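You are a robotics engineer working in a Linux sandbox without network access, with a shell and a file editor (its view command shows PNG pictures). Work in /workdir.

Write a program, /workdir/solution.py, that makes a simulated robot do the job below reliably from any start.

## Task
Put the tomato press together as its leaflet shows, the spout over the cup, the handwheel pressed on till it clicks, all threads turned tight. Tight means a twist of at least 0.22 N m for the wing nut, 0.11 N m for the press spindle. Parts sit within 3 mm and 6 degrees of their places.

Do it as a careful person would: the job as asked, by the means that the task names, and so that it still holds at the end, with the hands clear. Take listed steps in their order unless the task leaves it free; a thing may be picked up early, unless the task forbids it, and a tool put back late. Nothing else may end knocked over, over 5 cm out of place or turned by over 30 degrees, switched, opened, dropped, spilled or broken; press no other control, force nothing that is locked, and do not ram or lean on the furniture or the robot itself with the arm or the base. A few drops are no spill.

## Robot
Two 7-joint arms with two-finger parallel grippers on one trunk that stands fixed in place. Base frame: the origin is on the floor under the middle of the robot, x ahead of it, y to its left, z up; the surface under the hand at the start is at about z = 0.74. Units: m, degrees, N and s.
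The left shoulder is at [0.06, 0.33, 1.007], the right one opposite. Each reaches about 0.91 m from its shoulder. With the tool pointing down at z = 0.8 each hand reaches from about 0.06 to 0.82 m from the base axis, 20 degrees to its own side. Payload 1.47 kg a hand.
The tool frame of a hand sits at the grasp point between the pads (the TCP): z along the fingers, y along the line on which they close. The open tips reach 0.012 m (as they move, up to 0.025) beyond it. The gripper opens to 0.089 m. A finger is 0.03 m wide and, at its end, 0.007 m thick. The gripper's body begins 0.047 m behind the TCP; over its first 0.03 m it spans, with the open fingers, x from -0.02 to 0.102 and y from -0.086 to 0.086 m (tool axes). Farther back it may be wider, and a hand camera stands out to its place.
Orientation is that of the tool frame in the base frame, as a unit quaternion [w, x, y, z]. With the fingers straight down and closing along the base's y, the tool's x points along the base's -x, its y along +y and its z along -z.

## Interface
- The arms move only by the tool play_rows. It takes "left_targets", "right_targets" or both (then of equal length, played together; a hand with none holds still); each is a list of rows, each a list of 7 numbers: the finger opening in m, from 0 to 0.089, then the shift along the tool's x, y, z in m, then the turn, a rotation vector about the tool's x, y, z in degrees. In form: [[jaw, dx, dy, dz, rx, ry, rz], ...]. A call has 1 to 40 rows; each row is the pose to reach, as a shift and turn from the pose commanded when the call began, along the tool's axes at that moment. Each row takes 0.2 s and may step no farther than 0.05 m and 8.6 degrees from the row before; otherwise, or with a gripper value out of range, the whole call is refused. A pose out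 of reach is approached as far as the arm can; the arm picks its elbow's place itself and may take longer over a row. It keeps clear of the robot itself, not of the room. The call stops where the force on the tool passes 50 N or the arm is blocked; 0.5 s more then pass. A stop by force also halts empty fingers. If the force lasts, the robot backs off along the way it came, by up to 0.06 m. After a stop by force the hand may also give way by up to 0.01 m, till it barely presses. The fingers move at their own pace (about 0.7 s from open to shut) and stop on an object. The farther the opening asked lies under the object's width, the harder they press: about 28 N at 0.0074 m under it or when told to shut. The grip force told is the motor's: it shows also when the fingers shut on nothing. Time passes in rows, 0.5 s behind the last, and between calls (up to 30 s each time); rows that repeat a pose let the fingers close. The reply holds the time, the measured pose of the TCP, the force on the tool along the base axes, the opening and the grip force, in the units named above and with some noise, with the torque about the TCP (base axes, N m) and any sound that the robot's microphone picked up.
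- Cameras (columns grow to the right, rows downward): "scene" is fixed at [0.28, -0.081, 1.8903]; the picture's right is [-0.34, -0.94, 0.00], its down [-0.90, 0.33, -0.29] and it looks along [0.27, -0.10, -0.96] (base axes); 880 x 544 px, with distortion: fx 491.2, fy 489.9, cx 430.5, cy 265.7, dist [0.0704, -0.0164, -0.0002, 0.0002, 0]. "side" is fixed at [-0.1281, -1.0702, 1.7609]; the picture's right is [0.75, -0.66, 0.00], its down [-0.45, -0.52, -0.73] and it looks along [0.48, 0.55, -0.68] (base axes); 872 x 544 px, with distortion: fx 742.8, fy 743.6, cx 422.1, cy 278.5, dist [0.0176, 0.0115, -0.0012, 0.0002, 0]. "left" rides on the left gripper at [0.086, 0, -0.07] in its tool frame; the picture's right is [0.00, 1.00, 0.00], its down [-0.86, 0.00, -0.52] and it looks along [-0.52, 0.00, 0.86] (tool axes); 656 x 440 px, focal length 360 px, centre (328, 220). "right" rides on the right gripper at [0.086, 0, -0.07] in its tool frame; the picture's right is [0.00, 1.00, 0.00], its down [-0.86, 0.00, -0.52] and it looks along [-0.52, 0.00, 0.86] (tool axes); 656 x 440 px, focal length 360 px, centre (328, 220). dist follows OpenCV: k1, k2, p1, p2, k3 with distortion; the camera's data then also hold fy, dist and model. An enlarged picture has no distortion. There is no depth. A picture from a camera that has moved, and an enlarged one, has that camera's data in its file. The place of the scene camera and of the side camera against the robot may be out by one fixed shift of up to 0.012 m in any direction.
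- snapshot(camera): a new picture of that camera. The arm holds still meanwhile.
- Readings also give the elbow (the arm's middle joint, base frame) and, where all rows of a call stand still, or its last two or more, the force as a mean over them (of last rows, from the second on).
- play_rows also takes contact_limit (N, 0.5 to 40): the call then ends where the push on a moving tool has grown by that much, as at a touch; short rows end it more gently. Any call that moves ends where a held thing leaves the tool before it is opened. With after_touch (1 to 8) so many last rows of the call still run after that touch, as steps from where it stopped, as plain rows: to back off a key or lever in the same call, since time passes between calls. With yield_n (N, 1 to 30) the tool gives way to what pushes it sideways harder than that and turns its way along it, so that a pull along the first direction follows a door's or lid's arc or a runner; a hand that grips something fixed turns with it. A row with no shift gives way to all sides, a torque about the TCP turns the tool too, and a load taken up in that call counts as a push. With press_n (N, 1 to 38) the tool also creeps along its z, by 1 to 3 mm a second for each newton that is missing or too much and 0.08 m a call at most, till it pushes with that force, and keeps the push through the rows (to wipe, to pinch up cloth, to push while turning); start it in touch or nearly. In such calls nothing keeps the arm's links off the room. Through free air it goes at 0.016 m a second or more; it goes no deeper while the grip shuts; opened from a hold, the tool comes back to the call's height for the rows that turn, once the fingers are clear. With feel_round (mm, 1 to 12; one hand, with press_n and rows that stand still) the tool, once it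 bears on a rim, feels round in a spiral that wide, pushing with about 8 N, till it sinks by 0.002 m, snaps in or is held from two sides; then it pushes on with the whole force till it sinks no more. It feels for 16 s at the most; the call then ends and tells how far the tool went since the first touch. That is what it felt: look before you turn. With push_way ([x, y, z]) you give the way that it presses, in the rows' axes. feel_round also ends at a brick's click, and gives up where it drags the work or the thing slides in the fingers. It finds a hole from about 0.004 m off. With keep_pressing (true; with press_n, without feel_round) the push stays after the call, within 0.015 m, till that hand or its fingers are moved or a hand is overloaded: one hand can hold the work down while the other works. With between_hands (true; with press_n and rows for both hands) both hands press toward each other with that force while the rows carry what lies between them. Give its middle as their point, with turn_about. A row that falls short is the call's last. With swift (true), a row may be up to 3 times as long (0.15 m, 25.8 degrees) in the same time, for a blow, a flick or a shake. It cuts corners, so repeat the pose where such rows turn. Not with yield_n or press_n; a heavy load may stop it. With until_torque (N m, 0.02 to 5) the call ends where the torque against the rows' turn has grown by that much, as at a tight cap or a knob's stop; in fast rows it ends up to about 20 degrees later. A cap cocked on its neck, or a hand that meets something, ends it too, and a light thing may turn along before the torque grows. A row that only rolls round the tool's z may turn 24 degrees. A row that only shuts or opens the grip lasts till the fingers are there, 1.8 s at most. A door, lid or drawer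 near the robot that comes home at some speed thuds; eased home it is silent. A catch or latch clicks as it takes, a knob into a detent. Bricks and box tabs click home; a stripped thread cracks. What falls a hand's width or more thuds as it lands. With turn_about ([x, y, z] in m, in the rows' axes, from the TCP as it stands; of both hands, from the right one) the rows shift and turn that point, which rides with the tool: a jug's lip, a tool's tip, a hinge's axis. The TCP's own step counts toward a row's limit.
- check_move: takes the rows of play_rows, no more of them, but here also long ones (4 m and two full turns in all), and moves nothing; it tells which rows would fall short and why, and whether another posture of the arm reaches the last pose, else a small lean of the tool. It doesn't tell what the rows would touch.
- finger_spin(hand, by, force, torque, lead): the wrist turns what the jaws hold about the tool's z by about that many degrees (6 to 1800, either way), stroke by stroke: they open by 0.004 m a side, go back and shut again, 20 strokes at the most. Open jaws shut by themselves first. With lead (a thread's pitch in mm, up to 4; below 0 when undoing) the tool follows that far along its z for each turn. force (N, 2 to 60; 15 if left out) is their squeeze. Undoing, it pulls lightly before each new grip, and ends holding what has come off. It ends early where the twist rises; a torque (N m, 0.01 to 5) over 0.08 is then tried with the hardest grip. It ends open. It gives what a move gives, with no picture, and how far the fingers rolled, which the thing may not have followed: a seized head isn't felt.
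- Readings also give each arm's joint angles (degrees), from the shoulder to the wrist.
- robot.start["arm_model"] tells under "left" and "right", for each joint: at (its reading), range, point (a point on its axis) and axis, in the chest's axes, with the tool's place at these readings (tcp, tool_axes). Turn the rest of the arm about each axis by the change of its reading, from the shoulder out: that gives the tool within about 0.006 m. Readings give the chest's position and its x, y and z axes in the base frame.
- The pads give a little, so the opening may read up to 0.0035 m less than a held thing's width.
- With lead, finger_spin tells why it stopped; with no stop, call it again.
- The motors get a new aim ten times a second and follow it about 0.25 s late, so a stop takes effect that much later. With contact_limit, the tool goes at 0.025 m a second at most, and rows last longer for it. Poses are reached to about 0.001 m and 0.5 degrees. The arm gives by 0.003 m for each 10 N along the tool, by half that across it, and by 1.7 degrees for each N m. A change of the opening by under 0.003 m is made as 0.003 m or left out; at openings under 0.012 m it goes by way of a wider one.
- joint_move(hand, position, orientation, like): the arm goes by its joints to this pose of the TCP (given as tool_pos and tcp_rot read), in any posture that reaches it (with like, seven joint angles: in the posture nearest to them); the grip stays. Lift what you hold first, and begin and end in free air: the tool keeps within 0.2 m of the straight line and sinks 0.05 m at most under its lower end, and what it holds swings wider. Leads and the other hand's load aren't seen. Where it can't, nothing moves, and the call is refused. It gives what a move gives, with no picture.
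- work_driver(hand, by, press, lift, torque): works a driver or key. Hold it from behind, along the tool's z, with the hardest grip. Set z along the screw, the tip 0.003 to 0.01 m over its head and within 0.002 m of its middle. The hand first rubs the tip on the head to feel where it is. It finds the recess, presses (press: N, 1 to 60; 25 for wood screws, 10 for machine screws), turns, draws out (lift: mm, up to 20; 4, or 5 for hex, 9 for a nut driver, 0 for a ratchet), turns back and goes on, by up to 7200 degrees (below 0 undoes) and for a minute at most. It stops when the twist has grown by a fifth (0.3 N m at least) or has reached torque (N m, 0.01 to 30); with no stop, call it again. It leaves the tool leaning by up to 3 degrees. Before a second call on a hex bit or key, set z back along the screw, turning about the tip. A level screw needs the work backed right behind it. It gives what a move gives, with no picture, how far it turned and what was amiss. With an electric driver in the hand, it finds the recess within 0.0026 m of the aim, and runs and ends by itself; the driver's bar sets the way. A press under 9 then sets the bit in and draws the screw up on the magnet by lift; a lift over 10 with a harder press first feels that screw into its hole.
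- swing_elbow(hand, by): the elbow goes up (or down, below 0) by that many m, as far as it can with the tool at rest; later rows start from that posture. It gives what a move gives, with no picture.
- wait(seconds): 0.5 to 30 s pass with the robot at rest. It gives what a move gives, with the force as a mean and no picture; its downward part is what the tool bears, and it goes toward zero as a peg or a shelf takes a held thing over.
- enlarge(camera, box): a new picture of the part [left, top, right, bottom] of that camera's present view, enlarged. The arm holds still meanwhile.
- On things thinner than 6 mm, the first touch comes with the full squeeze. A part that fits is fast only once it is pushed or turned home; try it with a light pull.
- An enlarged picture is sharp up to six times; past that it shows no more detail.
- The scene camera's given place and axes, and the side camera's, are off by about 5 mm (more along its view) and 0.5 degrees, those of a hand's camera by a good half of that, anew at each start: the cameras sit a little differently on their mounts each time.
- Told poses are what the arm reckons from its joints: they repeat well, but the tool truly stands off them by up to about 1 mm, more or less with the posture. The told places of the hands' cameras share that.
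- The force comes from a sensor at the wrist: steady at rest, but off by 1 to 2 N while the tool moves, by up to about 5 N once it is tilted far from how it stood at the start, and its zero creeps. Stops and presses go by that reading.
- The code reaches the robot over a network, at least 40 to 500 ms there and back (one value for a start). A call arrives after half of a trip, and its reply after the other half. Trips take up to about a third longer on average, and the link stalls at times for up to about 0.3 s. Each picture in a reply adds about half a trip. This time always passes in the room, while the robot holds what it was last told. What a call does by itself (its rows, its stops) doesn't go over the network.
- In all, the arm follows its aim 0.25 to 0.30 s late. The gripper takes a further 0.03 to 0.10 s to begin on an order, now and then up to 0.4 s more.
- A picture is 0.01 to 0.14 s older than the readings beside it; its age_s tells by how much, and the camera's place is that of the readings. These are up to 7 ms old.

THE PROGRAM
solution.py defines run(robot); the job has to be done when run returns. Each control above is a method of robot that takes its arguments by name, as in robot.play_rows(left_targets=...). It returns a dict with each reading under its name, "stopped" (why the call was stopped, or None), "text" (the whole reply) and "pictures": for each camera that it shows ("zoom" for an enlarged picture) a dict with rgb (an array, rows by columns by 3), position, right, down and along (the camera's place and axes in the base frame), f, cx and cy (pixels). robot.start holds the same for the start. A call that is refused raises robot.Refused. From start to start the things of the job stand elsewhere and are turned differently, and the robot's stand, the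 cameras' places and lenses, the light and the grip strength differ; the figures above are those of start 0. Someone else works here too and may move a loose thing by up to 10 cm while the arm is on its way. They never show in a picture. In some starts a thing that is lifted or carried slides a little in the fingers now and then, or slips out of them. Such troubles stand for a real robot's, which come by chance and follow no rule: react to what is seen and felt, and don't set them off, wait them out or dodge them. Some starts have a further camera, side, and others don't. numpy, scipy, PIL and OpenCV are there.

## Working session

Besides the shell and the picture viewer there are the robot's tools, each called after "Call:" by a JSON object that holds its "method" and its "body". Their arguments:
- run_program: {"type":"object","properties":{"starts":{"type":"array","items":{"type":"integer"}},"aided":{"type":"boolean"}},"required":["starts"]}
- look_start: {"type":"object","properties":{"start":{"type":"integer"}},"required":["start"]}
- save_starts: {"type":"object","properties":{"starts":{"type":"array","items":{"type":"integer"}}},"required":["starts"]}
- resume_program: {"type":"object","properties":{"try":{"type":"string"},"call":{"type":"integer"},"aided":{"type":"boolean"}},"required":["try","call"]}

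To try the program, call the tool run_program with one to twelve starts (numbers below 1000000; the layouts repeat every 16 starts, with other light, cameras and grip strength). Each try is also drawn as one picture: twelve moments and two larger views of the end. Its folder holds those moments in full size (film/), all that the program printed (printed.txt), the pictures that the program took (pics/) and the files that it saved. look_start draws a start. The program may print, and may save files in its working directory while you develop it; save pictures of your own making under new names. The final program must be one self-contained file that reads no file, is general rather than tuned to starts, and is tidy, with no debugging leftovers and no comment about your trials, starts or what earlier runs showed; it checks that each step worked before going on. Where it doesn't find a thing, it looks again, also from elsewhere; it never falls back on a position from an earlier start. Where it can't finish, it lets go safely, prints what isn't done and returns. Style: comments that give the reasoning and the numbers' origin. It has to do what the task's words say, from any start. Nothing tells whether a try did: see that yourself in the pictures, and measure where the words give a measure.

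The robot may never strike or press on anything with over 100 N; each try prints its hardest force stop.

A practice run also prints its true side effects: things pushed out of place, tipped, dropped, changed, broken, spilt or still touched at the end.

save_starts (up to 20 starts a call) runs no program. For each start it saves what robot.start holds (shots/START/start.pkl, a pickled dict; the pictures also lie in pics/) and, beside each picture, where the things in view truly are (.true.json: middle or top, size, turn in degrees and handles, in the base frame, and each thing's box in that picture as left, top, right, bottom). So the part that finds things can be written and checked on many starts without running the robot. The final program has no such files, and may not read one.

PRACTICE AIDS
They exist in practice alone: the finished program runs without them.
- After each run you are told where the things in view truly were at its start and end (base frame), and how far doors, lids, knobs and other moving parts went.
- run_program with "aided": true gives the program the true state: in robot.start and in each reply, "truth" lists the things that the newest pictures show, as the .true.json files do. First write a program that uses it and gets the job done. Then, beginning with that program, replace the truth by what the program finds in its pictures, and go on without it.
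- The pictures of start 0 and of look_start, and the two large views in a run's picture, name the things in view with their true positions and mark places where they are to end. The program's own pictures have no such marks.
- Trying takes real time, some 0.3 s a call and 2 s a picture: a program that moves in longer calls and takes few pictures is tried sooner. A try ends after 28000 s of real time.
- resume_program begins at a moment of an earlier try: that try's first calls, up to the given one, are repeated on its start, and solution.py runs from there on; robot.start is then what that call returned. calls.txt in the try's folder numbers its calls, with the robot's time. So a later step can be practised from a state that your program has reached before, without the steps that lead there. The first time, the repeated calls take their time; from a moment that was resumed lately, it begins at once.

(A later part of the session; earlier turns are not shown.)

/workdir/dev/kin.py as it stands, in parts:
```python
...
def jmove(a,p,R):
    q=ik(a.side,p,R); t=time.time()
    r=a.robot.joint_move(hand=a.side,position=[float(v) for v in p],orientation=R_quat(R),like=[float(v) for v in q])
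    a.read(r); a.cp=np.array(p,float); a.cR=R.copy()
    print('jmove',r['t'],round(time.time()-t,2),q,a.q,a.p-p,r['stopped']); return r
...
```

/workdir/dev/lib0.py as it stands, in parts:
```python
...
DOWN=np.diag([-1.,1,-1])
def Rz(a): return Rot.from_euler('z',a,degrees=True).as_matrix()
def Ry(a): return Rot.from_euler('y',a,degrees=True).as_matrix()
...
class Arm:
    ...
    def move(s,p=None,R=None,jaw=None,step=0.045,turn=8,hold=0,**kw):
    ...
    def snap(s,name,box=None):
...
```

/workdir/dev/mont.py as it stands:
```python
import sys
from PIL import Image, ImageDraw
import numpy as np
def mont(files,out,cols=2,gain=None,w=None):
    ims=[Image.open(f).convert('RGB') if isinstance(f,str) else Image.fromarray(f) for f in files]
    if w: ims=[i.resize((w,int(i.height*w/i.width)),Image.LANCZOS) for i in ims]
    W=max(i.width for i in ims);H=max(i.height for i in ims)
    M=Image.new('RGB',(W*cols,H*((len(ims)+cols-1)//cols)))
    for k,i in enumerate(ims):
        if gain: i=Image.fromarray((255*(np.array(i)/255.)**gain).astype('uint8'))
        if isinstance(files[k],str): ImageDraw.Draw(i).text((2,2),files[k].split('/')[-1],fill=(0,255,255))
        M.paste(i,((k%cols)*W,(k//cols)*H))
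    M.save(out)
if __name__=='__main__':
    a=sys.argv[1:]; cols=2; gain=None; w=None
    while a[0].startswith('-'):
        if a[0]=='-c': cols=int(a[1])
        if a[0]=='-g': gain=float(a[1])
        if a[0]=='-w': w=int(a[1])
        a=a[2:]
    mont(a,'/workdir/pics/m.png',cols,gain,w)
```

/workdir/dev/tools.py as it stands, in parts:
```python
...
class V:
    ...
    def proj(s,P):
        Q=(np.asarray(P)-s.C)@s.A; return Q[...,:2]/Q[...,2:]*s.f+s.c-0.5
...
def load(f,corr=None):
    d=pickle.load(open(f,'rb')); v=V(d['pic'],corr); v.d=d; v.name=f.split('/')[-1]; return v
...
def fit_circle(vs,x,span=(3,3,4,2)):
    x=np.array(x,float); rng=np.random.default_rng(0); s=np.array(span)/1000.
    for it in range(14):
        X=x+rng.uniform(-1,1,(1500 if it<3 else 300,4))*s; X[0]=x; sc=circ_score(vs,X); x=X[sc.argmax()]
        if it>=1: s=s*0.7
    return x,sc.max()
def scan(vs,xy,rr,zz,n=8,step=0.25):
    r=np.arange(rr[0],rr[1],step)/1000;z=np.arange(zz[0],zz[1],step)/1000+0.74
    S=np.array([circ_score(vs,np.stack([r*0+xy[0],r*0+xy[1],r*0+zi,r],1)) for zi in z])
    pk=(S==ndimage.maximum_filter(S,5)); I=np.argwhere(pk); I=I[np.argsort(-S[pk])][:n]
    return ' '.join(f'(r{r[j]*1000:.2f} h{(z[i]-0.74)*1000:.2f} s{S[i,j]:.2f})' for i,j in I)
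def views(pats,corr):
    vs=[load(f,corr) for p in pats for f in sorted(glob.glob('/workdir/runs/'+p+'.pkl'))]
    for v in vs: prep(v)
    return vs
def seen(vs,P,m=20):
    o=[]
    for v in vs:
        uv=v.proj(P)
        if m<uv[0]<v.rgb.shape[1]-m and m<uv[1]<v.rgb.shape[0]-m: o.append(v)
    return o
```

```bash
cd /workdir; cat >> dev/tools.py <<'EOF'
def rect(v,ctr,z,half,S,yaw=0):
    hx,hy=(half,half) if np.isscalar(half) else half
    a,b=np.meshgrid(np.arange(-hx,hx+1e-9,S),np.arange(hy,-hy-1e-9,-S)); c,s=np.cos(np.radians(yaw)),np.sin(np.radians(yaw))
    G=np.stack([ctr[0]+c*a-s*b,ctr[1]+s*a+c*b,a*0+z],-1); uv=v.proj(G).astype('float32')
    return cv2.remap(v.rgb,uv[...,0],uv[...,1],cv2.INTER_CUBIC)
def grid(im,S,step=0.01,g=0.7):
    im=(255*(im/255.)**g).astype('uint8'); H,W=im.shape[:2]; o=im.copy(); n=step/S
    for k in range(-40,41):
        col=(0,255,255) if k%5==0 else (0,120,255)
        x=int(round((W-1)/2+k*n)); y=int(round((H-1)/2+k*n))
        if 0<=x<W: o[:,x]=col
        if 0<=y<H: o[y]=col
    return cv2.addWeighted(im,0.65,o,0.35,0)
EOF
cat > /tmp/t.py <<'EOF'
import sys; sys.path.insert(0,'/workdir/dev')
from tools import *
from mont import mont
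c=np.load('/workdir/dev/corr0_right.npy')
B=views(['004*/base?_0'],c)
S=0.0004
ims=[grid(np.median([rect(v,[0.6192,-0.2348],0.750,0.16,S) for v in B],0).astype('uint8'),S)]
vs=seen(views(['004*/base?_[0123]','005*/leaf*'],c),[0.731,-0.235,0.756],10)
ims.append(grid(np.vstack([rect(B[0],[0.730,-0.235],0.756,(0.16,0.03),S,-86),rect(B[2],[0.730,-0.235],0.756,(0.16,0.03),S,-86),rect(load('/workdir/runs/004_start0/rack0_0.pkl',c),[0.56,-0.575],0.762,(0.16,0.0998),S)]),S))
mont(ims,'/workdir/pics/m.png')
vs=[v for v in vs if v.f>400]
for y in (-0.329,-0.235,-0.141):
    x=[0.730-(y+0.235)*0.07,y,0.756,0.006]; w=seen(vs,x[:3]); x,s=fit_circle(w,x,(1.5,1.5,1,2)); print(len(w),x,scan(w,x,(3,12),(10,20)))
EOF
python3 /tmp/t.py
```

```text
4 [ 0.736  -0.3278  0.7558  0.0054] (r5.50 h15.75 s0.76) (r11.75 h19.75 s0.05) (r11.25 h15.50 s0.04) (r11.75 h14.25 s0.03) (r11.00 h16.75 s0.03) (r10.25 h15.75 s0.03)
9 [ 0.7298 -0.2343  0.7559  0.0082] (r8.25 h16.00 s0.76) (r4.50 h16.00 s0.17)
5 [ 0.7233 -0.1407  0.7562  0.0054] (r5.50 h16.25 s0.79) (r11.75 h19.75 s0.06) (r10.75 h17.50 s0.04) (r11.25 h16.50 s0.04)
```

View /workdir/pics/m.png

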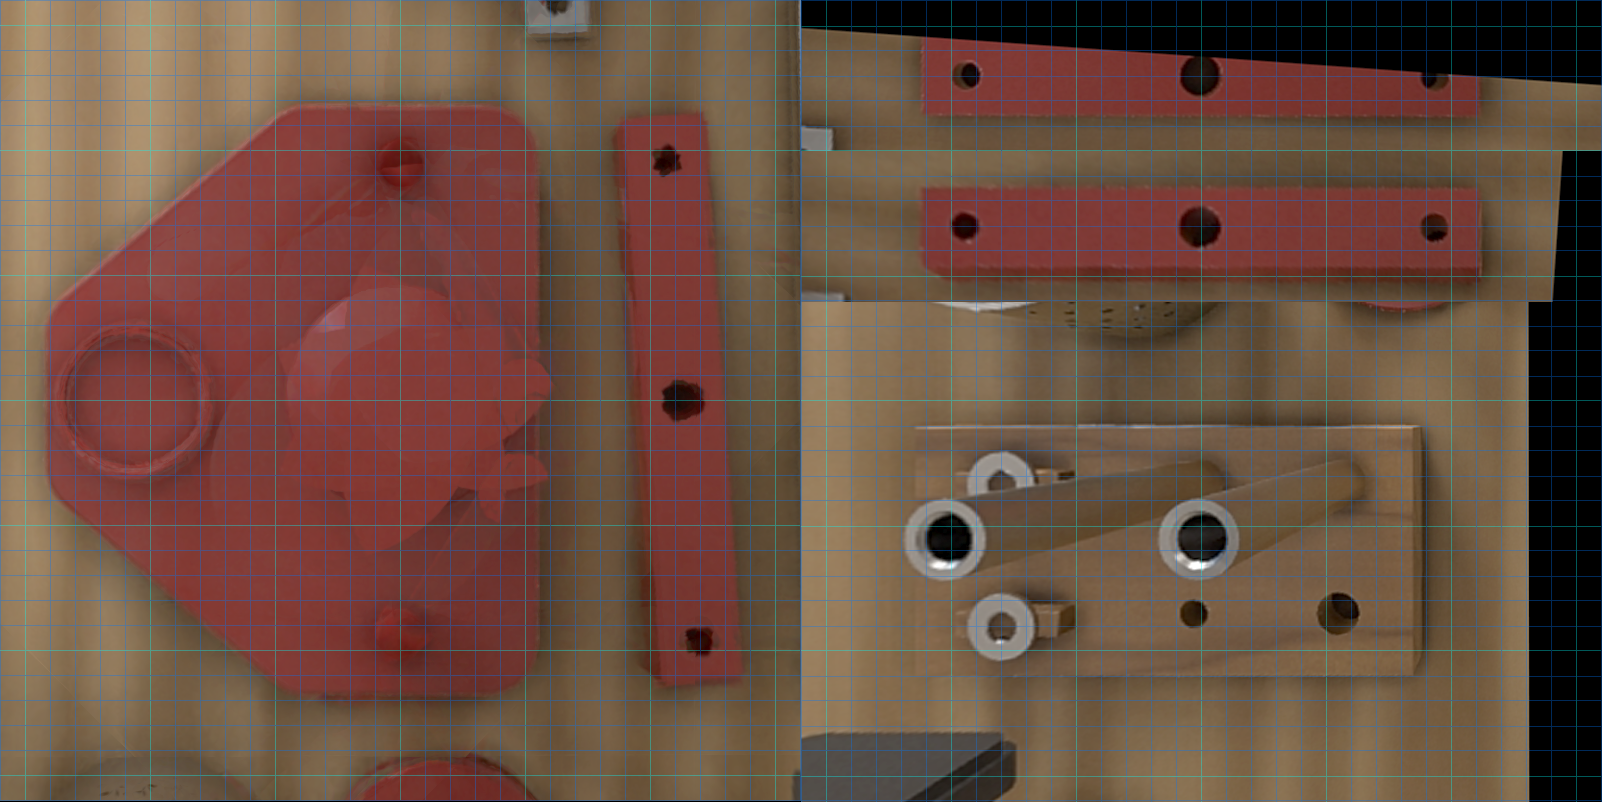

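```bash
cd /workdir
cat > /tmp/t.py <<'EOF'
import sys; sys.path.insert(0,'/workdir/dev')
from tools import *
class VS(V):
    def __init__(s,p): V.__init__(s,p); s.p=p
    def proj(s,P):
        Q=(np.asarray(P)-s.C)@s.A; x=Q[...,:2]/Q[...,2:]; k=s.p.get('dist',[0]*5); r2=(x*x).sum(-1,keepdims=True)
        return x*(1+k[0]*r2+k[1]*r2*r2)*[s.f,s.p.get('fy',s.f)]+s.c-0.5
poly=np.array([(55,118),(-45,118),(-141,35),(-141,-35),(-45,-118),(55,-118)])/1000
for s in range(16):
    d=pickle.load(open(f'/workdir/shots/{s}/start.pkl','rb')); S=0.002
    num=0;den=0
    for cam in d['pictures']:
        im=rect(VS(d['pictures'][cam]),[0.6,0],0.75,0.5,S).astype('float32')
        red=(im[...,0]>1.9*im[...,1]+3).astype('float32'); wood=((im[...,0]>1.15*im[...,2])&(im[...,0]<1.6*im[...,1])).astype('float32')
        num=num+red-2*wood
    best=(-1e9,)
    for yaw in range(-30,31,1):
        T=np.zeros((201,201),'float32'); R=Rot.from_euler('z',yaw,degrees=True).as_matrix()[:2,:2]
        cv2.fillPoly(T,[np.round(((poly@R.T)*[1,-1]/S+100)*16).astype('int32')],1,shift=4)
        m=cv2.filter2D(num,-1,T); i=np.unravel_index(m.argmax(),m.shape)
        best=max(best,(m[i],0.6+(i[1]-250)*S,-(i[0]-250)*S,yaw))
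    _,x,y,yaw=best; e=np.array([-np.sin(np.radians(yaw)),np.cos(np.radians(yaw))])*0.094; c=np.array([x,y])
    SL=np.array([0.06,0.33]);SR=np.array([0.06,-0.33]); n=np.linalg.norm
    th={t['name']:t for f in glob.glob(f'/workdir/shots/{s}/pics/*.true.json') for t in json.load(open(f))['things']}
    print(s,'%.3f %.3f %d'%(x,y,yaw),'L: %.3f %.3f %.3f'%(n(c+e-SL),n(c-SL),n(c-e-SL)),'R: %.3f %.3f %.3f'%(n(c+e-SR),n(c-SR),n(c-e-SR)),'beam',np.array(th['crossbeam']['centre'][:2])-c,th['crossbeam']['yaw'])
EOF
python3 /tmp/t.py
```

```text
0 0.626 -0.238 4 L: 0.733 0.802 0.875 R: 0.589 0.573 0.573 beam [0.105 0.003] -86.0
1 0.674 0.016 4 L: 0.646 0.690 0.743 R: 0.750 0.705 0.670 beam [ 0.085 -0.011] 91.0
2 0.616 -0.234 1 L: 0.727 0.792 0.863 R: 0.586 0.564 0.558 beam [ 0.128 -0.047] -94.0
3 0.672 -0.090 -3 L: 0.698 0.742 0.795 R: 0.701 0.657 0.624 beam [0.119 0.023] -85.0
4 0.626 -0.236 3 L: 0.733 0.800 0.873 R: 0.592 0.574 0.571 beam [ 0.105 -0.004] -102.0
5 0.674 0.016 0 L: 0.652 0.690 0.737 R: 0.755 0.705 0.664 beam [0.119 0.001] -90.0
6 0.668 0.012 0 L: 0.648 0.686 0.734 R: 0.748 0.698 0.657 beam [0.116 0.045] -88.0
7 0.674 0.014 0 L: 0.653 0.691 0.738 R: 0.754 0.704 0.663 beam [0.135 0.006] -90.0
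8 0.616 -0.238 -1 L: 0.732 0.795 0.863 R: 0.588 0.564 0.554 beam [0.124 0.027] -80.0
9 0.670 -0.086 1 L: 0.688 0.738 0.796 R: 0.696 0.657 0.630 beam [ 0.091 -0.011] -92.0
10 0.666 -0.032 1 L: 0.661 0.706 0.760 R: 0.720 0.675 0.641 beam [ 0.113 -0.011] -91.0
11 0.672 -0.036 0 L: 0.670 0.713 0.766 R: 0.725 0.679 0.644 beam [0.13  0.024] -93.0
12 0.678 0.116 0 L: 0.630 0.654 0.690 R: 0.821 0.762 0.711 beam [ 0.116 -0.061] -90.0
13 0.668 0.016 -1 L: 0.648 0.684 0.731 R: 0.752 0.700 0.657 beam [0.134 0.014] -94.0
14 0.680 0.118 1 L: 0.630 0.655 0.693 R: 0.822 0.765 0.715 beam [0.109 0.055] -88.0
15 0.666 -0.088 -3 L: 0.692 0.736 0.789 R: 0.697 0.653 0.619 beam [ 0.121 -0.029] -99.0
```

```bash
cd /workdir
cat > dev/e4.py <<'EOF'
def tip(w): return 0.012+np.sqrt(.055**2-(w/2-.009)**2)-.04204
def run(robot):
    import sys,io
    sys.stdout=open('log.txt','w')
    L=Arm(robot,'left'); R=Arm(robot,'right')
    def side(n,b,cam='side'):
        r=robot.enlarge(camera=cam,box=b); p=r['pictures']['zoom']; pickle.dump(dict(pic=p,p=R.p,R=R.R,w=R.width),open(f'{n}.pkl','wb')); Image.fromarray(p['rgb']).save(f'{n}.png')
        print(n,[ (t['name'],t['centre'],t['yaw'],t['tilt']) for t in r.get('truth',[]) if t['name'] in('juice pan','crossbeam')])
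    jmove(L,[0.30,0.40,1.12],Rz(180)@DOWN)
    jmove(R,[0.45,-0.33,1.0],Rz(180)@DOWN)
    R.move(hold=3)
    for k in range(5): R.move(R.cp+[0.0003,0.0003,0],hold=1)
    for k in range(5): R.move(R.cp-[0.0003,0.0003,0],hold=1)
    # gripper portraits
    jmove(L,[0.40,0.10,1.05],Rz(-90)@Ry(-59)@Rz(180)@DOWN@Ry(0))
    R.move([0.40,-0.35,1.0])
    L.move(R=Rz(-90)@Ry(-110)@Rz(180)@DOWN,hold=3)
    L.snap('grip_a',[164,50,492,270]); R.move(R=Rz(90)@DOWN,hold=3); L.snap('grip_b',[164,50,492,270]); R.move(jaw=0.02,hold=5); L.snap('grip_c',[164,50,492,270]); 
    L.snap('grip_d')
    R.move(R=Rz(180)@DOWN,jaw=0.0)
    L.move([0.40,0.2,1.12],Rz(-90)@Ry(-30)@Rz(180)@DOWN)
    jmove(L,[0.30,0.40,1.12],Rz(180)@DOWN)
    # push the base
    R.move([0.54,-0.235,0.9]); R.move([0.54,-0.235,0.74+0.07+tip(0)],hold=2); R.snap('push0')
    r=R.move([0.575,-0.235,0.74+0.07+tip(0)],contact_limit=25); print(r['text'])
    R.move(R.cp+[0,0,0],hold=2)
    R.move(R.cp+[-0.01,0,0],hold=2)
    R.move([0.54,-0.235,0.74+0.07+tip(0)],hold=2); R.snap('push1')
    R.move([0.5,-0.235,1.0]); R.move([0.5,-0.05,1.0])
    # pan by its rim
    c=np.array([0.6855,0.024]); g=np.radians(-135); u=np.array([np.cos(g),np.sin(g)]); pt=c+0.0685*u
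    Rg=Rz(135)@DOWN
    R.move([*pt,0.85],Rg,jaw=0.03,hold=3); R.snap('pan0'); r=robot.wait(seconds=1); print(r['right_mean force'],r['right_ft_torque'])
    R.move([*pt,0.74+0.006+tip(0.01)],contact_limit=10)
    r=R.move(jaw=0.0,hold=3); print(r['right_gripper_force']); R.snap('pan1')
    R.move(R.cp+[0,0,0.04],hold=3); R.snap('pan2'); r=robot.wait(seconds=1); print(r['right_mean force'],r['right_ft_torque']); side('pan_s',[300,130,480,250])
    R.move(R.cp+[-0.15,0.0,0.0],hold=3); R.snap('pan3'); side('pan_s2',[250,150,430,270])
    R.move(R.cp+[0,0,-0.045],contact_limit=5); R.move(jaw=0.03,hold=3); R.move(R.cp+[0,0,0.25])
    # beam by its middle
    c=np.array([0.7305,-0.2345]); Rg=Rz(94)@DOWN
    R.move([0.62,-0.2345,1.05],Rg); R.move([0.72,-0.2345,0.98],jaw=0.05); R.move([*c,0.85],hold=2); r=robot.wait(seconds=1); print(r['right_mean force'],r['right_ft_torque'])
    R.move([*c,0.74+0.002+tip(0.032)],contact_limit=10); r=R.move(jaw=0.0,hold=3); print(r['right_gripper_force']); R.snap('beam0')
    R.move(R.cp+[0,0,0.04],hold=3); R.snap('beam1'); r=robot.wait(seconds=1); print(r['right_mean force'],r['right_ft_torque']); 
    R.move(R.cp+[0,0,-0.045],contact_limit=5); R.move(jaw=0.05,hold=3); R.move(R.cp+[0,0,0.03])
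    e=np.array([np.sin(np.radians(4)),-np.cos(np.radians(4))])
    for s in (0.03,0.06,0.09):
        R.move([*(c+e*s),0.80],hold=2); R.move([*(c+e*s),0.74+0.002+tip(0.032)],contact_limit=10); R.move(jaw=0.0,hold=3)
        R.move(R.cp+[0,0,0.03],hold=3); r=robot.wait(seconds=2); print(s,r['right_mean force'],r['right_ft_torque']); side(f'beam_s{s}',[400,180,560,290])
        R.move(R.cp+[0,0,-0.035],contact_limit=5); R.move(jaw=0.05,hold=3); R.move(R.cp+[0,0,0.03])
    sys.stdout.close(); sys.stdout=sys.__stdout__
EOF
cat dev/lib0.py dev/kin.py dev/e4.py > solution.py
```

```text
(no output)
```

Call:
{"method": "run_program", "body": {"starts": [0], "aided": true}}

```text
start 0: the program ran to its end; ended at 139 s after 91 calls; force stops 2, the hardest at 50 N; side effects: none; picture: runs/006_start0/film.png
truly, at the start (base frame, m): juice cup middle [0.377, -0.172, 0.77], turned -100.0 degrees; seed sieve middle [0.334, -0.008, 0.75], turned 148.0 degrees; juice pan middle [0.668, 0.023, 0.751], turned -88.0 degrees; drain tray middle [0.533, 0.236, 0.749], turned 77.0 degrees; press basket middle [0.52, -0.435, 0.776], turned -90.0 degrees; pressing plate middle [0.637, -0.428, 0.781], turned -88.0 degrees; thrust pad middle [0.423, -0.369, 0.749], turned -40.0 degrees; spacer tube middle [0.561, -0.547, 0.814], turned -90.0 degrees; washer middle [0.491, -0.547, 0.772], turned -90.0 degrees; spacer tube middle [0.618, -0.547, 0.814], turned -90.0 degrees; washer middle [0.491, -0.601, 0.772], turned -90.0 degrees; crossbeam middle [0.731, -0.235, 0.748], turned -86.0 degrees; wing nut middle [0.901, -0.425, 0.751], turned 175.0 degrees; wing nut middle [0.866, -0.474, 0.751], turned 166.0 degrees; press spindle middle [0.512, -0.721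, 0.753], turned -140.0 degrees; handwheel middle [0.759, -0.462, 0.754], turned -101.0 degrees
truly, at the end (base frame, m): juice cup middle [0.377, -0.172, 0.77], turned -100.0 degrees; seed sieve middle [0.334, -0.008, 0.75], turned 148.0 degrees; juice pan middle [0.66, 0.073, 0.751], turned -88.0 degrees; drain tray middle [0.533, 0.236, 0.749], turned 77.0 degrees; press basket middle [0.52, -0.435, 0.776], turned -90.0 degrees; pressing plate middle [0.637, -0.428, 0.781], turned -88.0 degrees; thrust pad middle [0.423, -0.369, 0.749], turned -40.0 degrees; spacer tube middle [0.561, -0.547, 0.814], turned -90.0 degrees; washer middle [0.491, -0.547, 0.772], turned -90.0 degrees; spacer tube middle [0.618, -0.547, 0.814], turned -90.0 degrees; washer middle [0.491, -0.601, 0.772], turned -90.0 degrees; crossbeam middle [0.753, -0.231, 0.748], turned -86.0 degrees; wing nut middle [0.901, -0.425, 0.751], turned 175.0 degrees; wing nut middle [0.866, -0.474, 0.751], turned 166.0 degrees; press spindle middle [0.512, -0.721, 0.753], turned -140.0 degrees; handwheel middle [0.759, -0.462, 0.754], turned -101.0 degrees
```

```bash
cd /workdir/runs/006_start0; grep -v -E "^snap|^left_|^chest|^right_(el|joi|tcp)" log.txt | sed -E 's/ pics=\[\]//; s/real=[0-9.]+ //; s/q=\[[^]]*\]//; s/rerr=\[[^]]*\]//' | cut -c1-260 | head -90;  python3 ../../dev/mont.py -c 3 -w 560 -g 0.7 grip_a.png grip_b.png grip_c.png push0.png push1.png pan2.png pan_s.png pan_s2.png beam1.png
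```

```text
jmove 3.2 1.4 [-12.0653 -42.709   -2.4236 127.3555  -1.6508  95.3258 -14.    ] [-11.6 -42.9  -2.7 127.4  -1.8  95.3 -13.7] [-0.0001 -0.0001  0.0005] None
jmove 6.8 1.54 [ -0.     -16.4564   0.     128.3943   0.      68.0622   0.    ] [ -0.2 -16.4   0.2 128.3   0.   68.2   0. ] [0.0003 0.0001 0.0004] None
right t=8.2 n=4 p=[ 0.4503 -0.3301  1.0004] err=[ 0.3 -0.1  0.4]  w=0.0889 F=[-0.1 -0.4  0.1]  stop=None
right t=9.3 n=2 p=[ 0.4503 -0.3301  1.0004] err=[-0.  -0.4  0.4]  w=0.0889 F=[-0.1 -0.4  0.1]  stop=None
right t=10.3 n=2 p=[ 0.4506 -0.3291  1.0003] err=[-0.   0.3  0.3]  w=0.0889 F=[ 0.  -0.3 -0.1]  stop=None
right t=11.3 n=2 p=[ 0.4505 -0.3291  1.0003] err=[-0.4 -0.   0.3]  w=0.0889 F=[ 0.  -0.2 -0.1]  stop=None
right t=12.4 n=2 p=[ 0.4518 -0.3286  1.0002] err=[0.6 0.2 0.2]  w=0.0889 F=[-0.1 -0.3  0.1]  stop=None
right t=13.4 n=2 p=[ 0.4517 -0.3287  1.0002] err=[ 0.2 -0.2  0.2]  w=0.0889 F=[ 0.1 -0.2 -0.2]  stop=None
right t=14.4 n=2 p=[ 0.4517 -0.3287  1.0002] err=[0.5 0.1 0.2]  w=0.0889 F=[-0.1 -0.2 -0.1]  stop=None
right t=15.5 n=2 p=[ 0.4505 -0.3291  1.0001] err=[-0.4 -0.   0.1]  w=0.0889 F=[ 0.  -0.3 -0.4]  stop=None
right t=16.5 n=2 p=[ 0.4506 -0.329   1.0001] err=[-0.   0.4  0.1]  w=0.0889 F=[-0.2 -0.3 -0.3]  stop=None
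right t=17.5 n=2 p=[ 0.4506 -0.329   1.0001] err=[0.3 0.7 0.1]  w=0.0889 F=[-0.2 -0.1 -0.2]  stop=None
right t=18.6 n=2 p=[ 0.45   -0.3302  1.    ] err=[ 0.  -0.2  0. ]  w=0.0889 F=[ 0.3 -0.1 -0.2]  stop=None
jmove 21.3 1.25 [  20.9583  -23.7208  -11.8033  142.0339   61.2386   65.6373 -110.    ] [  20.7  -23.7  -11.6  142.    61.3   65.7 -109.9] [0.0002 0.0003 0.0001] None
right t=22.3 n=2 p=[ 0.4001 -0.3499  0.9998] err=[ 0.1  0.1 -0.2]  w=0.0889 F=[ 0.1  0.2 -0.5]  stop=None
left t=24.9 n=10 p=[0.3998 0.0997 1.0496] err=[-0.2 -0.3 -0.4]  w=0.0889 F=[ 0.3 -0.1  0.2]  stop=None
right t=28.9 n=15 p=[ 0.4001 -0.3497  1.0001] err=[0.1 0.3 0.1]  w=0.0889 F=[-0.1  0.  -0.4]  stop=None
right t=31.4 n=6 p=[ 0.4001 -0.3497  1.0001] err=[0.1 0.3 0.1]  w=0.0198 F=[-0.2 -0.2  0. ]  stop=None
right t=35.1 n=12 p=[ 0.4002 -0.3496  1.0003] err=[0.2 0.4 0.3]  w=0.0 F=[-0.1 -0.1  0. ]  stop=None
left t=37.7 n=10 p=[0.3999 0.2006 1.1198] err=[-0.1  0.6 -0.2]  w=0.0889 F=[ 0.1 -0.1  0. ]  stop=None
jmove 40.0 1.51 [-12.0653 -42.709   -2.4236 127.3555  -1.6508  95.3258 -14.    ] [-11.6 -42.7  -2.8 127.3  -1.8  95.4 -13.6] [-0.0005  0.0003 -0.0002] None
right t=41.6 n=5 p=[ 0.5402 -0.2342  0.8999] err=[ 0.2  0.8 -0.1]  w=0.0 F=[ 0.1 -0.3 -0.1]  stop=None
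right t=43.1 n=4 p=[ 0.5401 -0.2354  0.8339] err=[ 0.1    -0.4    -0.3186]  w=0.0 F=[-0.2 -0.2  0.1]  stop=None
right t=45.4 n=1 p=[ 0.5572 -0.2351  0.834 ] err=[-17.8     -0.1     -0.2186]  w=0.0 F=[-3.1  0.2  0.7]  stop=stopped in row 1 (right hand): the force on the tool changed by as much as was asked; the commanded pose now lies on the row's line, as far along as t
t: 45.4
right_tool_pos: [0.5572, -0.2351, 0.834]
right_ft_force: [-3.1, 0.2, 0.7]
right_ft_torque: [0.04, -0.01, 0.0]
right_width: 0.0
right_gripper_force: 22.1
right joints allow a turn about the tool's z of: [170.0, -220.0]
stopped in row 1 (right hand): the force on the tool changed by as much as was asked; the commanded pose now lies on the row's line, as far along as the tool got
right t=46.6 n=3 p=[ 0.5571 -0.2351  0.8339] err=[-0.1  0.  -0.1]  w=0.0 F=[-3.2  0.1  1.1]  stop=None
right t=47.8 n=3 p=[ 0.5483 -0.2351  0.8342] err=[1.1 0.  0.2]  w=0.0 F=[ 0.1 -0.3 -0.3]  stop=None
right t=49.1 n=3 p=[ 0.541  -0.2352  0.8339] err=[ 1.     -0.2    -0.3186]  w=0.0 F=[-0.2 -0.2  0.1]  stop=None
right t=50.8 n=4 p=[ 0.4984 -0.2339  0.9995] err=[-1.6  1.1 -0.5]  w=0.0 F=[-0.3 -0.6 -0.1]  stop=None
right t=52.4 n=5 p=[ 0.4992 -0.0489  0.9988] err=[-0.8  1.1 -1.2]  w=0.0 F=[ 0.  -0.3  0.3]  stop=None
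right t=54.8 n=9 p=[ 0.638  -0.0245  0.8504] err=[ 0.9368 -0.0632  0.4   ]  w=0.03 F=[-0.4  0.  -0.1]  stop=None
[-0.12, -0.14, -0.07] [0.04, -0.03, 0.0]
right t=60.5 n=2 p=[ 0.6387 -0.0248  0.7709] err=[ 1.6368 -0.3632  0.0856]  w=0.03 F=[-0.2 -0.7  0. ]  stop=None
right t=62.1 n=4 p=[ 0.6387 -0.0249  0.7709] err=[ 1.6368 -0.4632  0.0856]  w=0.0 F=[-0.3 -0.3  0.1]  stop=None
22.7
right t=63.9 n=4 p=[ 0.6383 -0.0249  0.8113] err=[ 1.2368 -0.4632  0.4856]  w=0.0 F=[ 0.  -0.3 -0.3]  stop=None
[-0.06, -0.28, -0.14] [0.06, -0.02, 0.0]
pan_s [('juice pan', [0.66, 0.073, 0.751], -88.0, 0), ('crossbeam', [0.731, -0.235, 0.748], -86.0, 0)]
right t=68.1 n=7 p=[ 0.4883 -0.0245  0.8092] err=[ 1.2368 -0.0632 -1.6144]  w=0.0 F=[-0.1 -0.3 -0.3]  stop=None
pan_s2 [('juice pan', [0.66, 0.073, 0.751], -88.0, 0), ('crossbeam', [0.731, -0.235, 0.748], -86.0, 0)]
right t=71.5 n=2 p=[ 0.4894 -0.0244  0.7646] err=[ 2.3368  0.0368 -1.2144]  w=0.0 F=[-0.3 -0.4  0.6]  stop=None
right t=73.3 n=4 p=[ 0.4894 -0.0243  0.7653] err=[ 2.3368  0.1368 -0.5144]  w=0.0296 F=[0.2 0.3 1.5]  stop=None
right t=75.3 n=6 p=[ 0.4861 -0.0238  1.0148] err=[-0.9632  0.6368 -1.0144]  w=0.03 F=[-0.5 -0.4 -0.2]  stop=None
right t=77.2 n=6 p=[ 0.6183 -0.2333  1.0507] err=[-1.7  1.2  0.7]  w=0.03 F=[-0.3 -0.6  0.3]  stop=None
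right t=78.4 n=3 p=[ 0.7195 -0.2344  0.9838] err=[-0.5  0.1  3.8]  w=0.0502 F=[-0.3 -0.5  0.3]  stop=None
right t=80.0 n=5 p=[ 0.7308 -0.2345  0.8528] err=[0.3 0.  2.8]  w=0.0502 F=[-0.1 -0.4  0. ]  stop=None
[-0.14, -0.45, -0.07] [0.08, -0.02, 0.0]
right t=85.9 n=2 p=[ 0.7336 -0.235   0.7789] err=[ 3.1    -0.5    12.3873]  w=0.0502 F=[ 0.6 -0.1  0.6]  stop=stopped in row 2 (right hand): the force on the tool changed by as much as was asked; the commanded pose now lies on the row's line, as far along as t
right t=87.2 n=4 p=[ 0.7319 -0.2349  0.7805] err=[-1.7  0.1  1.6]  w=0.0 F=[-0.7  0.   1.9]  stop=stopped in row 1 (right hand): the force on the tool passed its limit at 50 N (the readings are from after the stop); the commanded pose is now the measured one
22.0
right t=88.9 n=4 p=[ 0.7322 -0.2345  0.8205] err=[0.3 0.4 0. ]  w=0.0 F=[ 0.1 -0.4 -0.1]  stop=None
[-0.02, -0.33, -0.02] [0.07, 0.02, 0.0]
right t=93.4 n=2 p=[ 0.7322 -0.235   0.7805] err=[ 0.3 -0.1  5. ]  w=0.0 F=[-0.2 -0.4  1.3]  stop=stopped in row 2 (right hand): the force on the tool changed by as much as was asked; the commanded pose now lies on the row's line, as far along as the tool got
right t=95.2 n=4 p=[ 0.7321 -0.235   0.7802] err=[-0.1  0.  -0.3]  w=0.0498 F=[ 0.2 -0.2  0.1]  stop=None
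right t=96.1 n=1 p=[ 0.732  -0.2348  0.8082] err=[-0.2  0.2 -2.3]  w=0.0498 F=[ 0.  -0.2 -0.5]  stop=None
right t=97.3 n=3 p=[ 0.7326 -0.2644  0.8004] err=[0.0073 0.0269 0.4   ]  w=0.0498 F=[-0.1 -0.4 -0.1]  stop=None
right t=99.3 n=1 p=[ 0.7379 -0.2639  0.7755] err=[5.3073 0.5269 8.9873]  w=0.0513 F=[ 2.7 -0.5  8.8]  stop=None
right t=100.5 n=4 p=[ 0.737  -0.2641  0.7807] err=[ 4.4073  0.3269 14.1873]  w=0.0 F=[-0.7 -0.2  1. ]  stop=stopped in row 1 (right hand): the force on the tool passed its limit at 50 N (the readings are from after the stop); the commanded pose is now the meas
right t=101.9 n=4 p=[ 0.7374 -0.2641  0.8103] err=[ 0.4  0.  -0.4]  w=0.0 F=[-0.3 -0.2  0. ]  stop=None
0.03 [-0.27, -0.25, -0.13] [0.04, -0.04, 0.0]
beam_s0.03 [('juice pan', [0.66, 0.073, 0.751], -88.0, 0), ('crossbeam', [0.747, -0.233, 0.748], -86.0, 0)]
right t=107.1 n=1 p=[ 0.738  -0.264   0.7807] err=[1.  0.1 5. ]  w=0.0 F=[ 0.  -0.2  0.1]  stop=stopped in row 1 (right hand): the force on the tool changed by as much as was asked; the commanded pose now lies on the row's line, as far along as the tool got
right t=109.0 n=4 p=[ 0.7372 -0.2644  0.7804] err=[-0.8 -0.4 -0.3]  w=0.0505 F=[-0.1 -0.4 -0.2]  stop=None
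right t=109.9 n=1 p=[ 0.7374 -0.2639  0.8107] err=[-0.6  0.1  0. ]  w=0.0505 F=[-0.5 -0.2  0.3]  stop=None
right t=111.2 n=3 p=[ 0.7343 -0.2937  0.8   ] err=[-0.3854  0.6538  0.    ]  w=0.0505 F=[-0.2 -0.2  0. ]  stop=None
right t=113.1 n=1 p=[ 0.7389 -0.2945  0.7755] err=[ 4.2146 -0.1462  8.9873]  w=0.0521 F=[ 1.7 -0.4  9. ]  stop=None
right t=115.6 n=4 p=[ 0.7385 -0.2946  0.7804] err=[ 3.8146 -0.2462 13.8873]  w=0.0 F=[-2.3 -1.3 16.9]  stop=None
right t=116.7 n=4 p=[ 0.734  -0.2941  0.7968] err=[-0.6854  0.2538  0.2873]  w=0.0 F=[-0.2 -0.5  0.1]  stop=stopped in row 3 (right hand): the held thing left the tool; the commanded pose is now the measured one
0.06 [-0.18, -0.45, -0.11] [0.07, -0.01, 0.0]
beam_s0.06 [('juice pan', [0.66, 0.073, 0.751], -88.0, 0), ('crossbeam', [0.749, -0.232, 0.748], -87.0, 0)]
right t=121.3 n=1 p=[ 0.7338 -0.2942  0.7803] err=[-0.2 -0.1 18.5]  w=0.0 F=[-0.3 -0.3  0.9]  stop=stopped in row 1 (right hand): the force on the tool changed by as much as was asked; the commanded pose now lies on the row's line, as far along as the tool got
right t=123.1 n=4 p=[ 0.7339 -0.2942  0.7806] err=[0.1 0.  0.3]  w=0.0498 F=[-0.2 -0.1 -0.2]  stop=None
right t=124.1 n=1 p=[ 0.734  -0.2942  0.8109] err=[0.2 0.  0.6]  w=0.0498 F=[-0.3 -0.4  0.2]  stop=None
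right t=125.3 n=3 p=[ 0.7372 -0.3246  0.7999] err=[ 0.4219 -0.3192 -0.1   ]  w=0.0498 F=[-0.1 -0.4  0.2]  stop=None
right t=127.3 n=1 p=[ 0.7415 -0.3237  0.7758] err=[4.7219 0.5808 9.2873]  w=0.0509 F=[1.7 0.2 9.2]  stop=None
right t=128.9 n=4 p=[ 0.7414 -0.3244  0.7804] err=[ 4.6219 -0.1192 13.8873]  w=0.0 F=[-2.1 -0.2 15.8]  stop=None
right t=130.4 n=4 p=[ 0.7368 -0.3247  0.7965] err=[ 0.0219 -0.4192 -0.0127]  w=0.0 F=[-0.3 -0.1  0.2]  stop=None
0.09 [-0.25, -0.15, 0.03] [0.05, -0.05, 0.0]
beam_s0.09 [('juice pan', [0.66, 0.073, 0.751], -88.0, 0), ('crossbeam', [0.752, -0.231, 0.748], -87.0, 0)]
right t=135.1 n=1 p=[ 0.7375 -0.3247  0.7804] err=[ 0.7219 -0.4192 18.8873]  w=0.0 F=[-0.4 -0.6  0.7]  stop=stopped in row 1 (right hand): the force on the tool changed by as much as was asked; the commanded pose now lies on the row's line, as far along as the
right t=136.9 n=4 p=[ 0.7367 -0.3244  0.7806] err=[-0.8  0.3  0.2]  w=0.0498 F=[-0.1 -0.4 -0.2]  stop=None
right t=138.6 n=1 p=[ 0.7372 -0.3241  0.8096] err=[-0.3  0.6 -0.8]  w=0.0498 F=[-0.1 -0.2  0.1]  stop=None
```

View /workdir/pics/m.png

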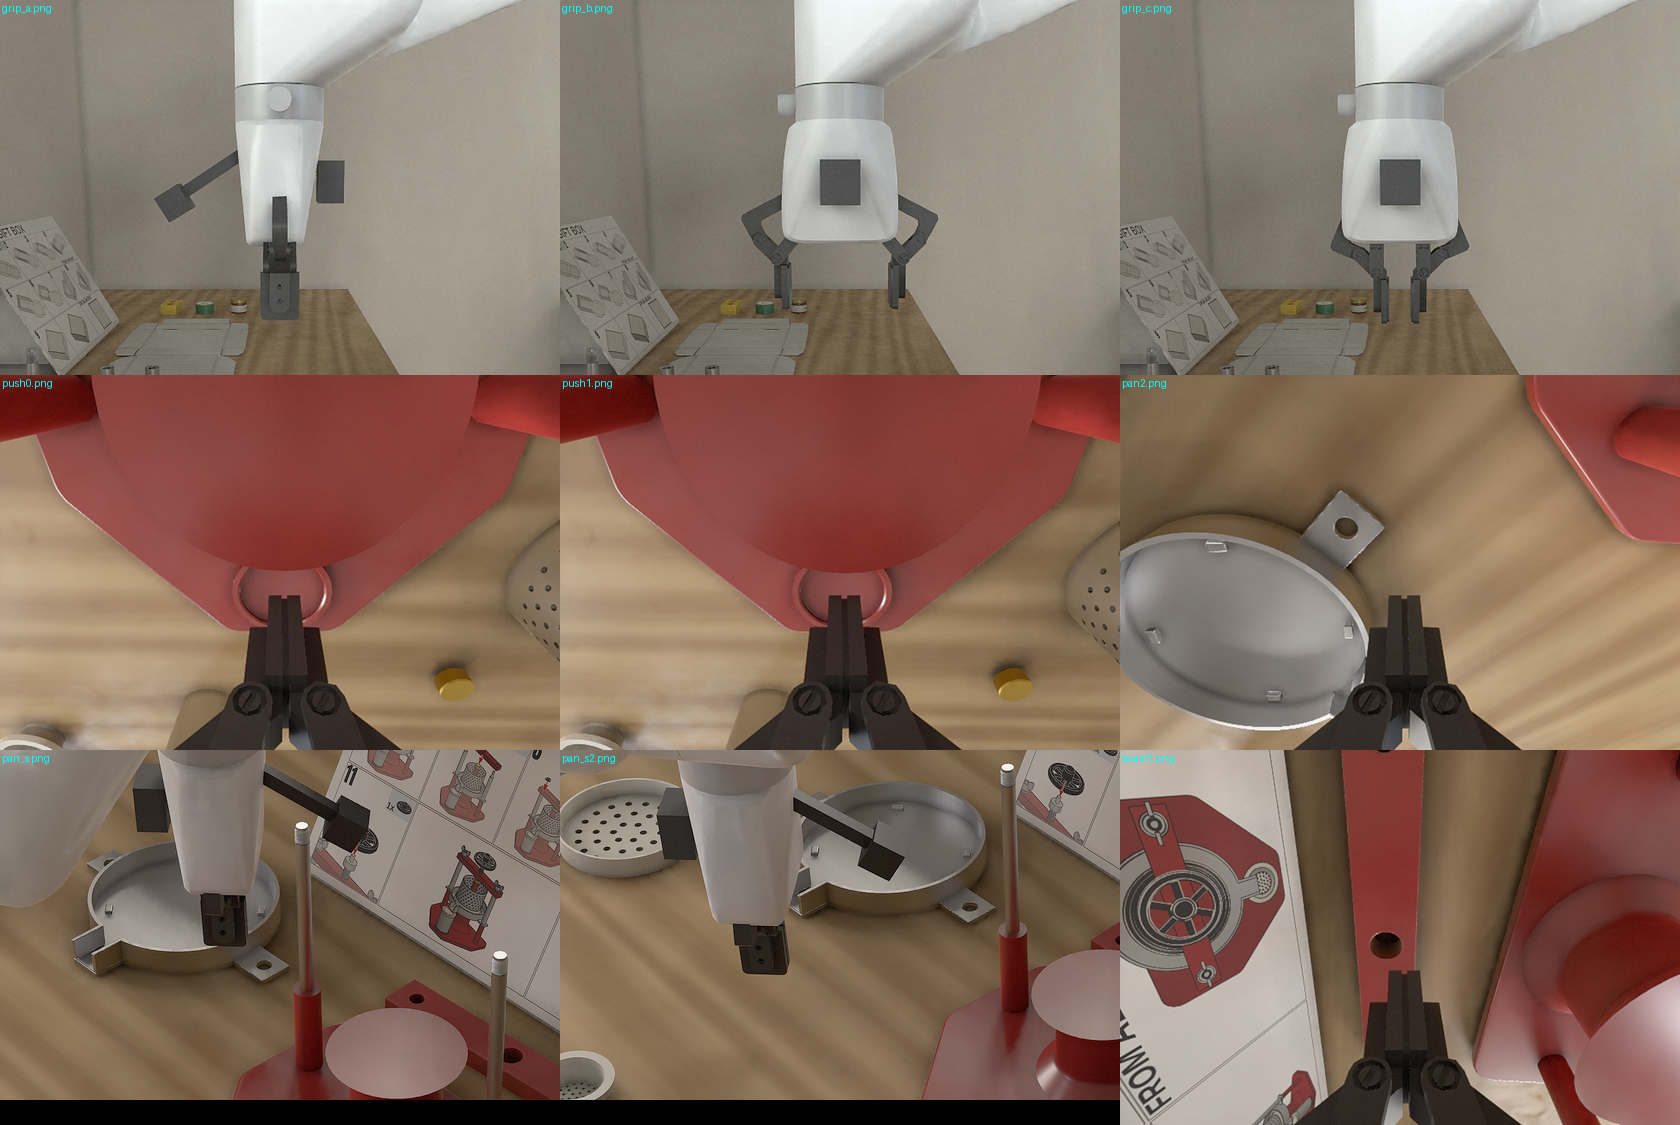

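```bash
cd /workdir
cat > dev/e5.py <<'EOF'
def tip(w): return 0.012+np.sqrt(.055**2-(w/2-.009)**2)-.04204
def run(robot):
    import sys,io
    sys.stdout=open('log.txt','w')
    L=Arm(robot,'left'); R=Arm(robot,'right')
    def truth(name,cam='right'):
        r=robot.snapshot(camera=cam); t=[t for t in r['truth'] if t['name']==name]; print('TRUTH',t[0]['centre'],t[0]['yaw'],t[0]['tilt'],t[0]['foot_top_z']) if t else print('TRUTH none'); return t[0] if t else None
    def sync(): R.cp=R.p.copy()
    jmove(L,[0.30,0.40,1.12],Rz(180)@DOWN)
    jmove(R,[0.55,-0.1,1.0],Rz(180)@DOWN)
    R.move(hold=3)
    print('A');
    for k in range(12): R.move(R.cp+[0.0002,0,0])
    print('B');
    for k in range(8): R.move(R.cp+[0,0.0005,0])
    print('C');
    for k in range(6): R.move(R.cp+[0,0,-0.002])
    print('D');
    for k in range(4): R.move(hold=4)
    print('E');
    c=R.cp.copy()
    for k in range(6): R.move(c+[0.003*np.cos(k),0.003*np.sin(k),0]); R.move(c)
    print('F');
    for k in range(4): R.move(c+[0,0,0.01]); R.move(c,step=0.002,hold=2)
    print('PAN')
    Rg=Rz(135)@DOWN; g=np.radians(-135); u=np.array([np.cos(g),np.sin(g)])
    def pt():
        t=truth('juice pan','side'); y=np.radians(t['yaw']+90); return np.array(t['centre'][:2])+0.0175*np.array([np.cos(y),np.sin(y)])+0.0685*u
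    for z in (1.0,0.95,0.9,0.86,0.83,0.80): R.move([*pt(),z],Rg,jaw=0.03)
    p=pt(); R.move([*p,0.80]); r=robot.wait(seconds=1); print(r['right_mean force'],r['right_ft_torque'])
    R.move([*p,0.74+0.006+tip(0.01)],contact_limit=10); R.snap('pan0')
    r=R.move(jaw=0.0,hold=3); print(r['right_gripper_force']); R.snap('pan1')
    R.move(R.cp+[0,0,0.04],hold=3); R.snap('pan2'); r=robot.wait(seconds=1); print(r['right_mean force'],r['right_ft_torque']); truth('juice pan')
    R.move(R.cp+[-0.15,0.0,0.0],hold=3); R.snap('pan3'); truth('juice pan'); r=robot.wait(seconds=10); truth('juice pan'); R.snap('pan4')
    R.move(R.cp+[0,0,-0.045],contact_limit=5); R.move(jaw=0.03,hold=3); R.move(R.cp+[0,0,0.25])
    print('BEAM')
    Rg=Rz(94)@DOWN
    R.move([0.62,-0.2345,1.05],Rg); R.move([0.72,-0.2345,0.98],jaw=0.045)
    for z in (0.95,0.9,0.86,0.83,0.80): R.move([*truth('crossbeam','side')['centre'][:2],z])
    e=np.array([np.sin(np.radians(4)),-np.cos(np.radians(4))])
    for s in (0,0.04,0.09):
        c=np.array(truth('crossbeam')['centre'][:2])
        R.move([*(c+e*s),0.80],hold=2);r=robot.wait(seconds=1); print(r['right_mean force'],r['right_ft_torque']); r=R.move([*(c+e*s),0.74+0.003+tip(0.032)],contact_limit=10)
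        if r['stopped']: break
        R.move(jaw=0.0,hold=3)
        R.move(R.cp+[0,0,0.03],hold=3); r=robot.wait(seconds=2); print(s,r['right_mean force'],r['right_ft_torque'],r['right_gripper_force']); truth('crossbeam'); R.snap(f'beam{int(s*100)}')
        R.move(R.cp+[0,0,-0.035],contact_limit=5); R.move(jaw=0.045,hold=3); R.move(R.cp+[0,0,0.03])
    sys.stdout.close(); sys.stdout=sys.__stdout__
EOF
cat dev/lib0.py dev/kin.py dev/e5.py > solution.py
```

```text
(no output)
```

Call:
{"method": "run_program", "body": {"starts": [0], "aided": true}}

```text
start 0: the program ran to its end; ended at 114 s after 101 calls; force stops 0; side effects: tp base is still touched; picture: runs/007_start0/film.png
truly, at the start (base frame, m): juice cup middle [0.377, -0.172, 0.77], turned -100.0 degrees; seed sieve middle [0.334, -0.008, 0.75], turned 148.0 degrees; juice pan middle [0.668, 0.023, 0.751], turned -88.0 degrees; drain tray middle [0.533, 0.236, 0.749], turned 77.0 degrees; press basket middle [0.52, -0.435, 0.776], turned -90.0 degrees; pressing plate middle [0.637, -0.428, 0.781], turned -88.0 degrees; thrust pad middle [0.423, -0.369, 0.749], turned -40.0 degrees; spacer tube middle [0.561, -0.547, 0.814], turned -90.0 degrees; washer middle [0.491, -0.547, 0.772], turned -90.0 degrees; spacer tube middle [0.618, -0.547, 0.814], turned -90.0 degrees; washer middle [0.491, -0.601, 0.772], turned -90.0 degrees; crossbeam middle [0.731, -0.235, 0.748], turned -86.0 degrees; wing nut middle [0.901, -0.425, 0.751], turned 175.0 degrees; wing nut middle [0.866, -0.474, 0.751], turned 166.0 degrees; press spindle middle [0.512, -0.721, 0.753], turned -140.0 degrees; handwheel middle [0.759, -0.462, 0.754], turned -101.0 degrees
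truly, at the end (base frame, m): juice cup middle [0.377, -0.172, 0.77], turned -100.0 degrees; seed sieve middle [0.334, -0.008, 0.75], turned 148.0 degrees; juice pan middle [0.526, 0.027, 0.751], turned -90.0 degrees; drain tray middle [0.533, 0.236, 0.749], turned 77.0 degrees; press basket middle [0.52, -0.435, 0.776], turned -90.0 degrees; pressing plate middle [0.637, -0.428, 0.781], turned -88.0 degrees; thrust pad middle [0.423, -0.369, 0.749], turned -40.0 degrees; spacer tube middle [0.561, -0.547, 0.814], turned -90.0 degrees; washer middle [0.491, -0.547, 0.772], turned -90.0 degrees; spacer tube middle [0.618, -0.547, 0.814], turned -90.0 degrees; washer middle [0.491, -0.601, 0.772], turned -90.0 degrees; crossbeam middle [0.731, -0.235, 0.748], turned -86.0 degrees; wing nut middle [0.901, -0.425, 0.751], turned 175.0 degrees; wing nut middle [0.866, -0.474, 0.751], turned 166.0 degrees; press spindle middle [0.512, -0.721, 0.753], turned -140.0 degrees; handwheel middle [0.759, -0.462, 0.754], turned -101.0 degrees
```

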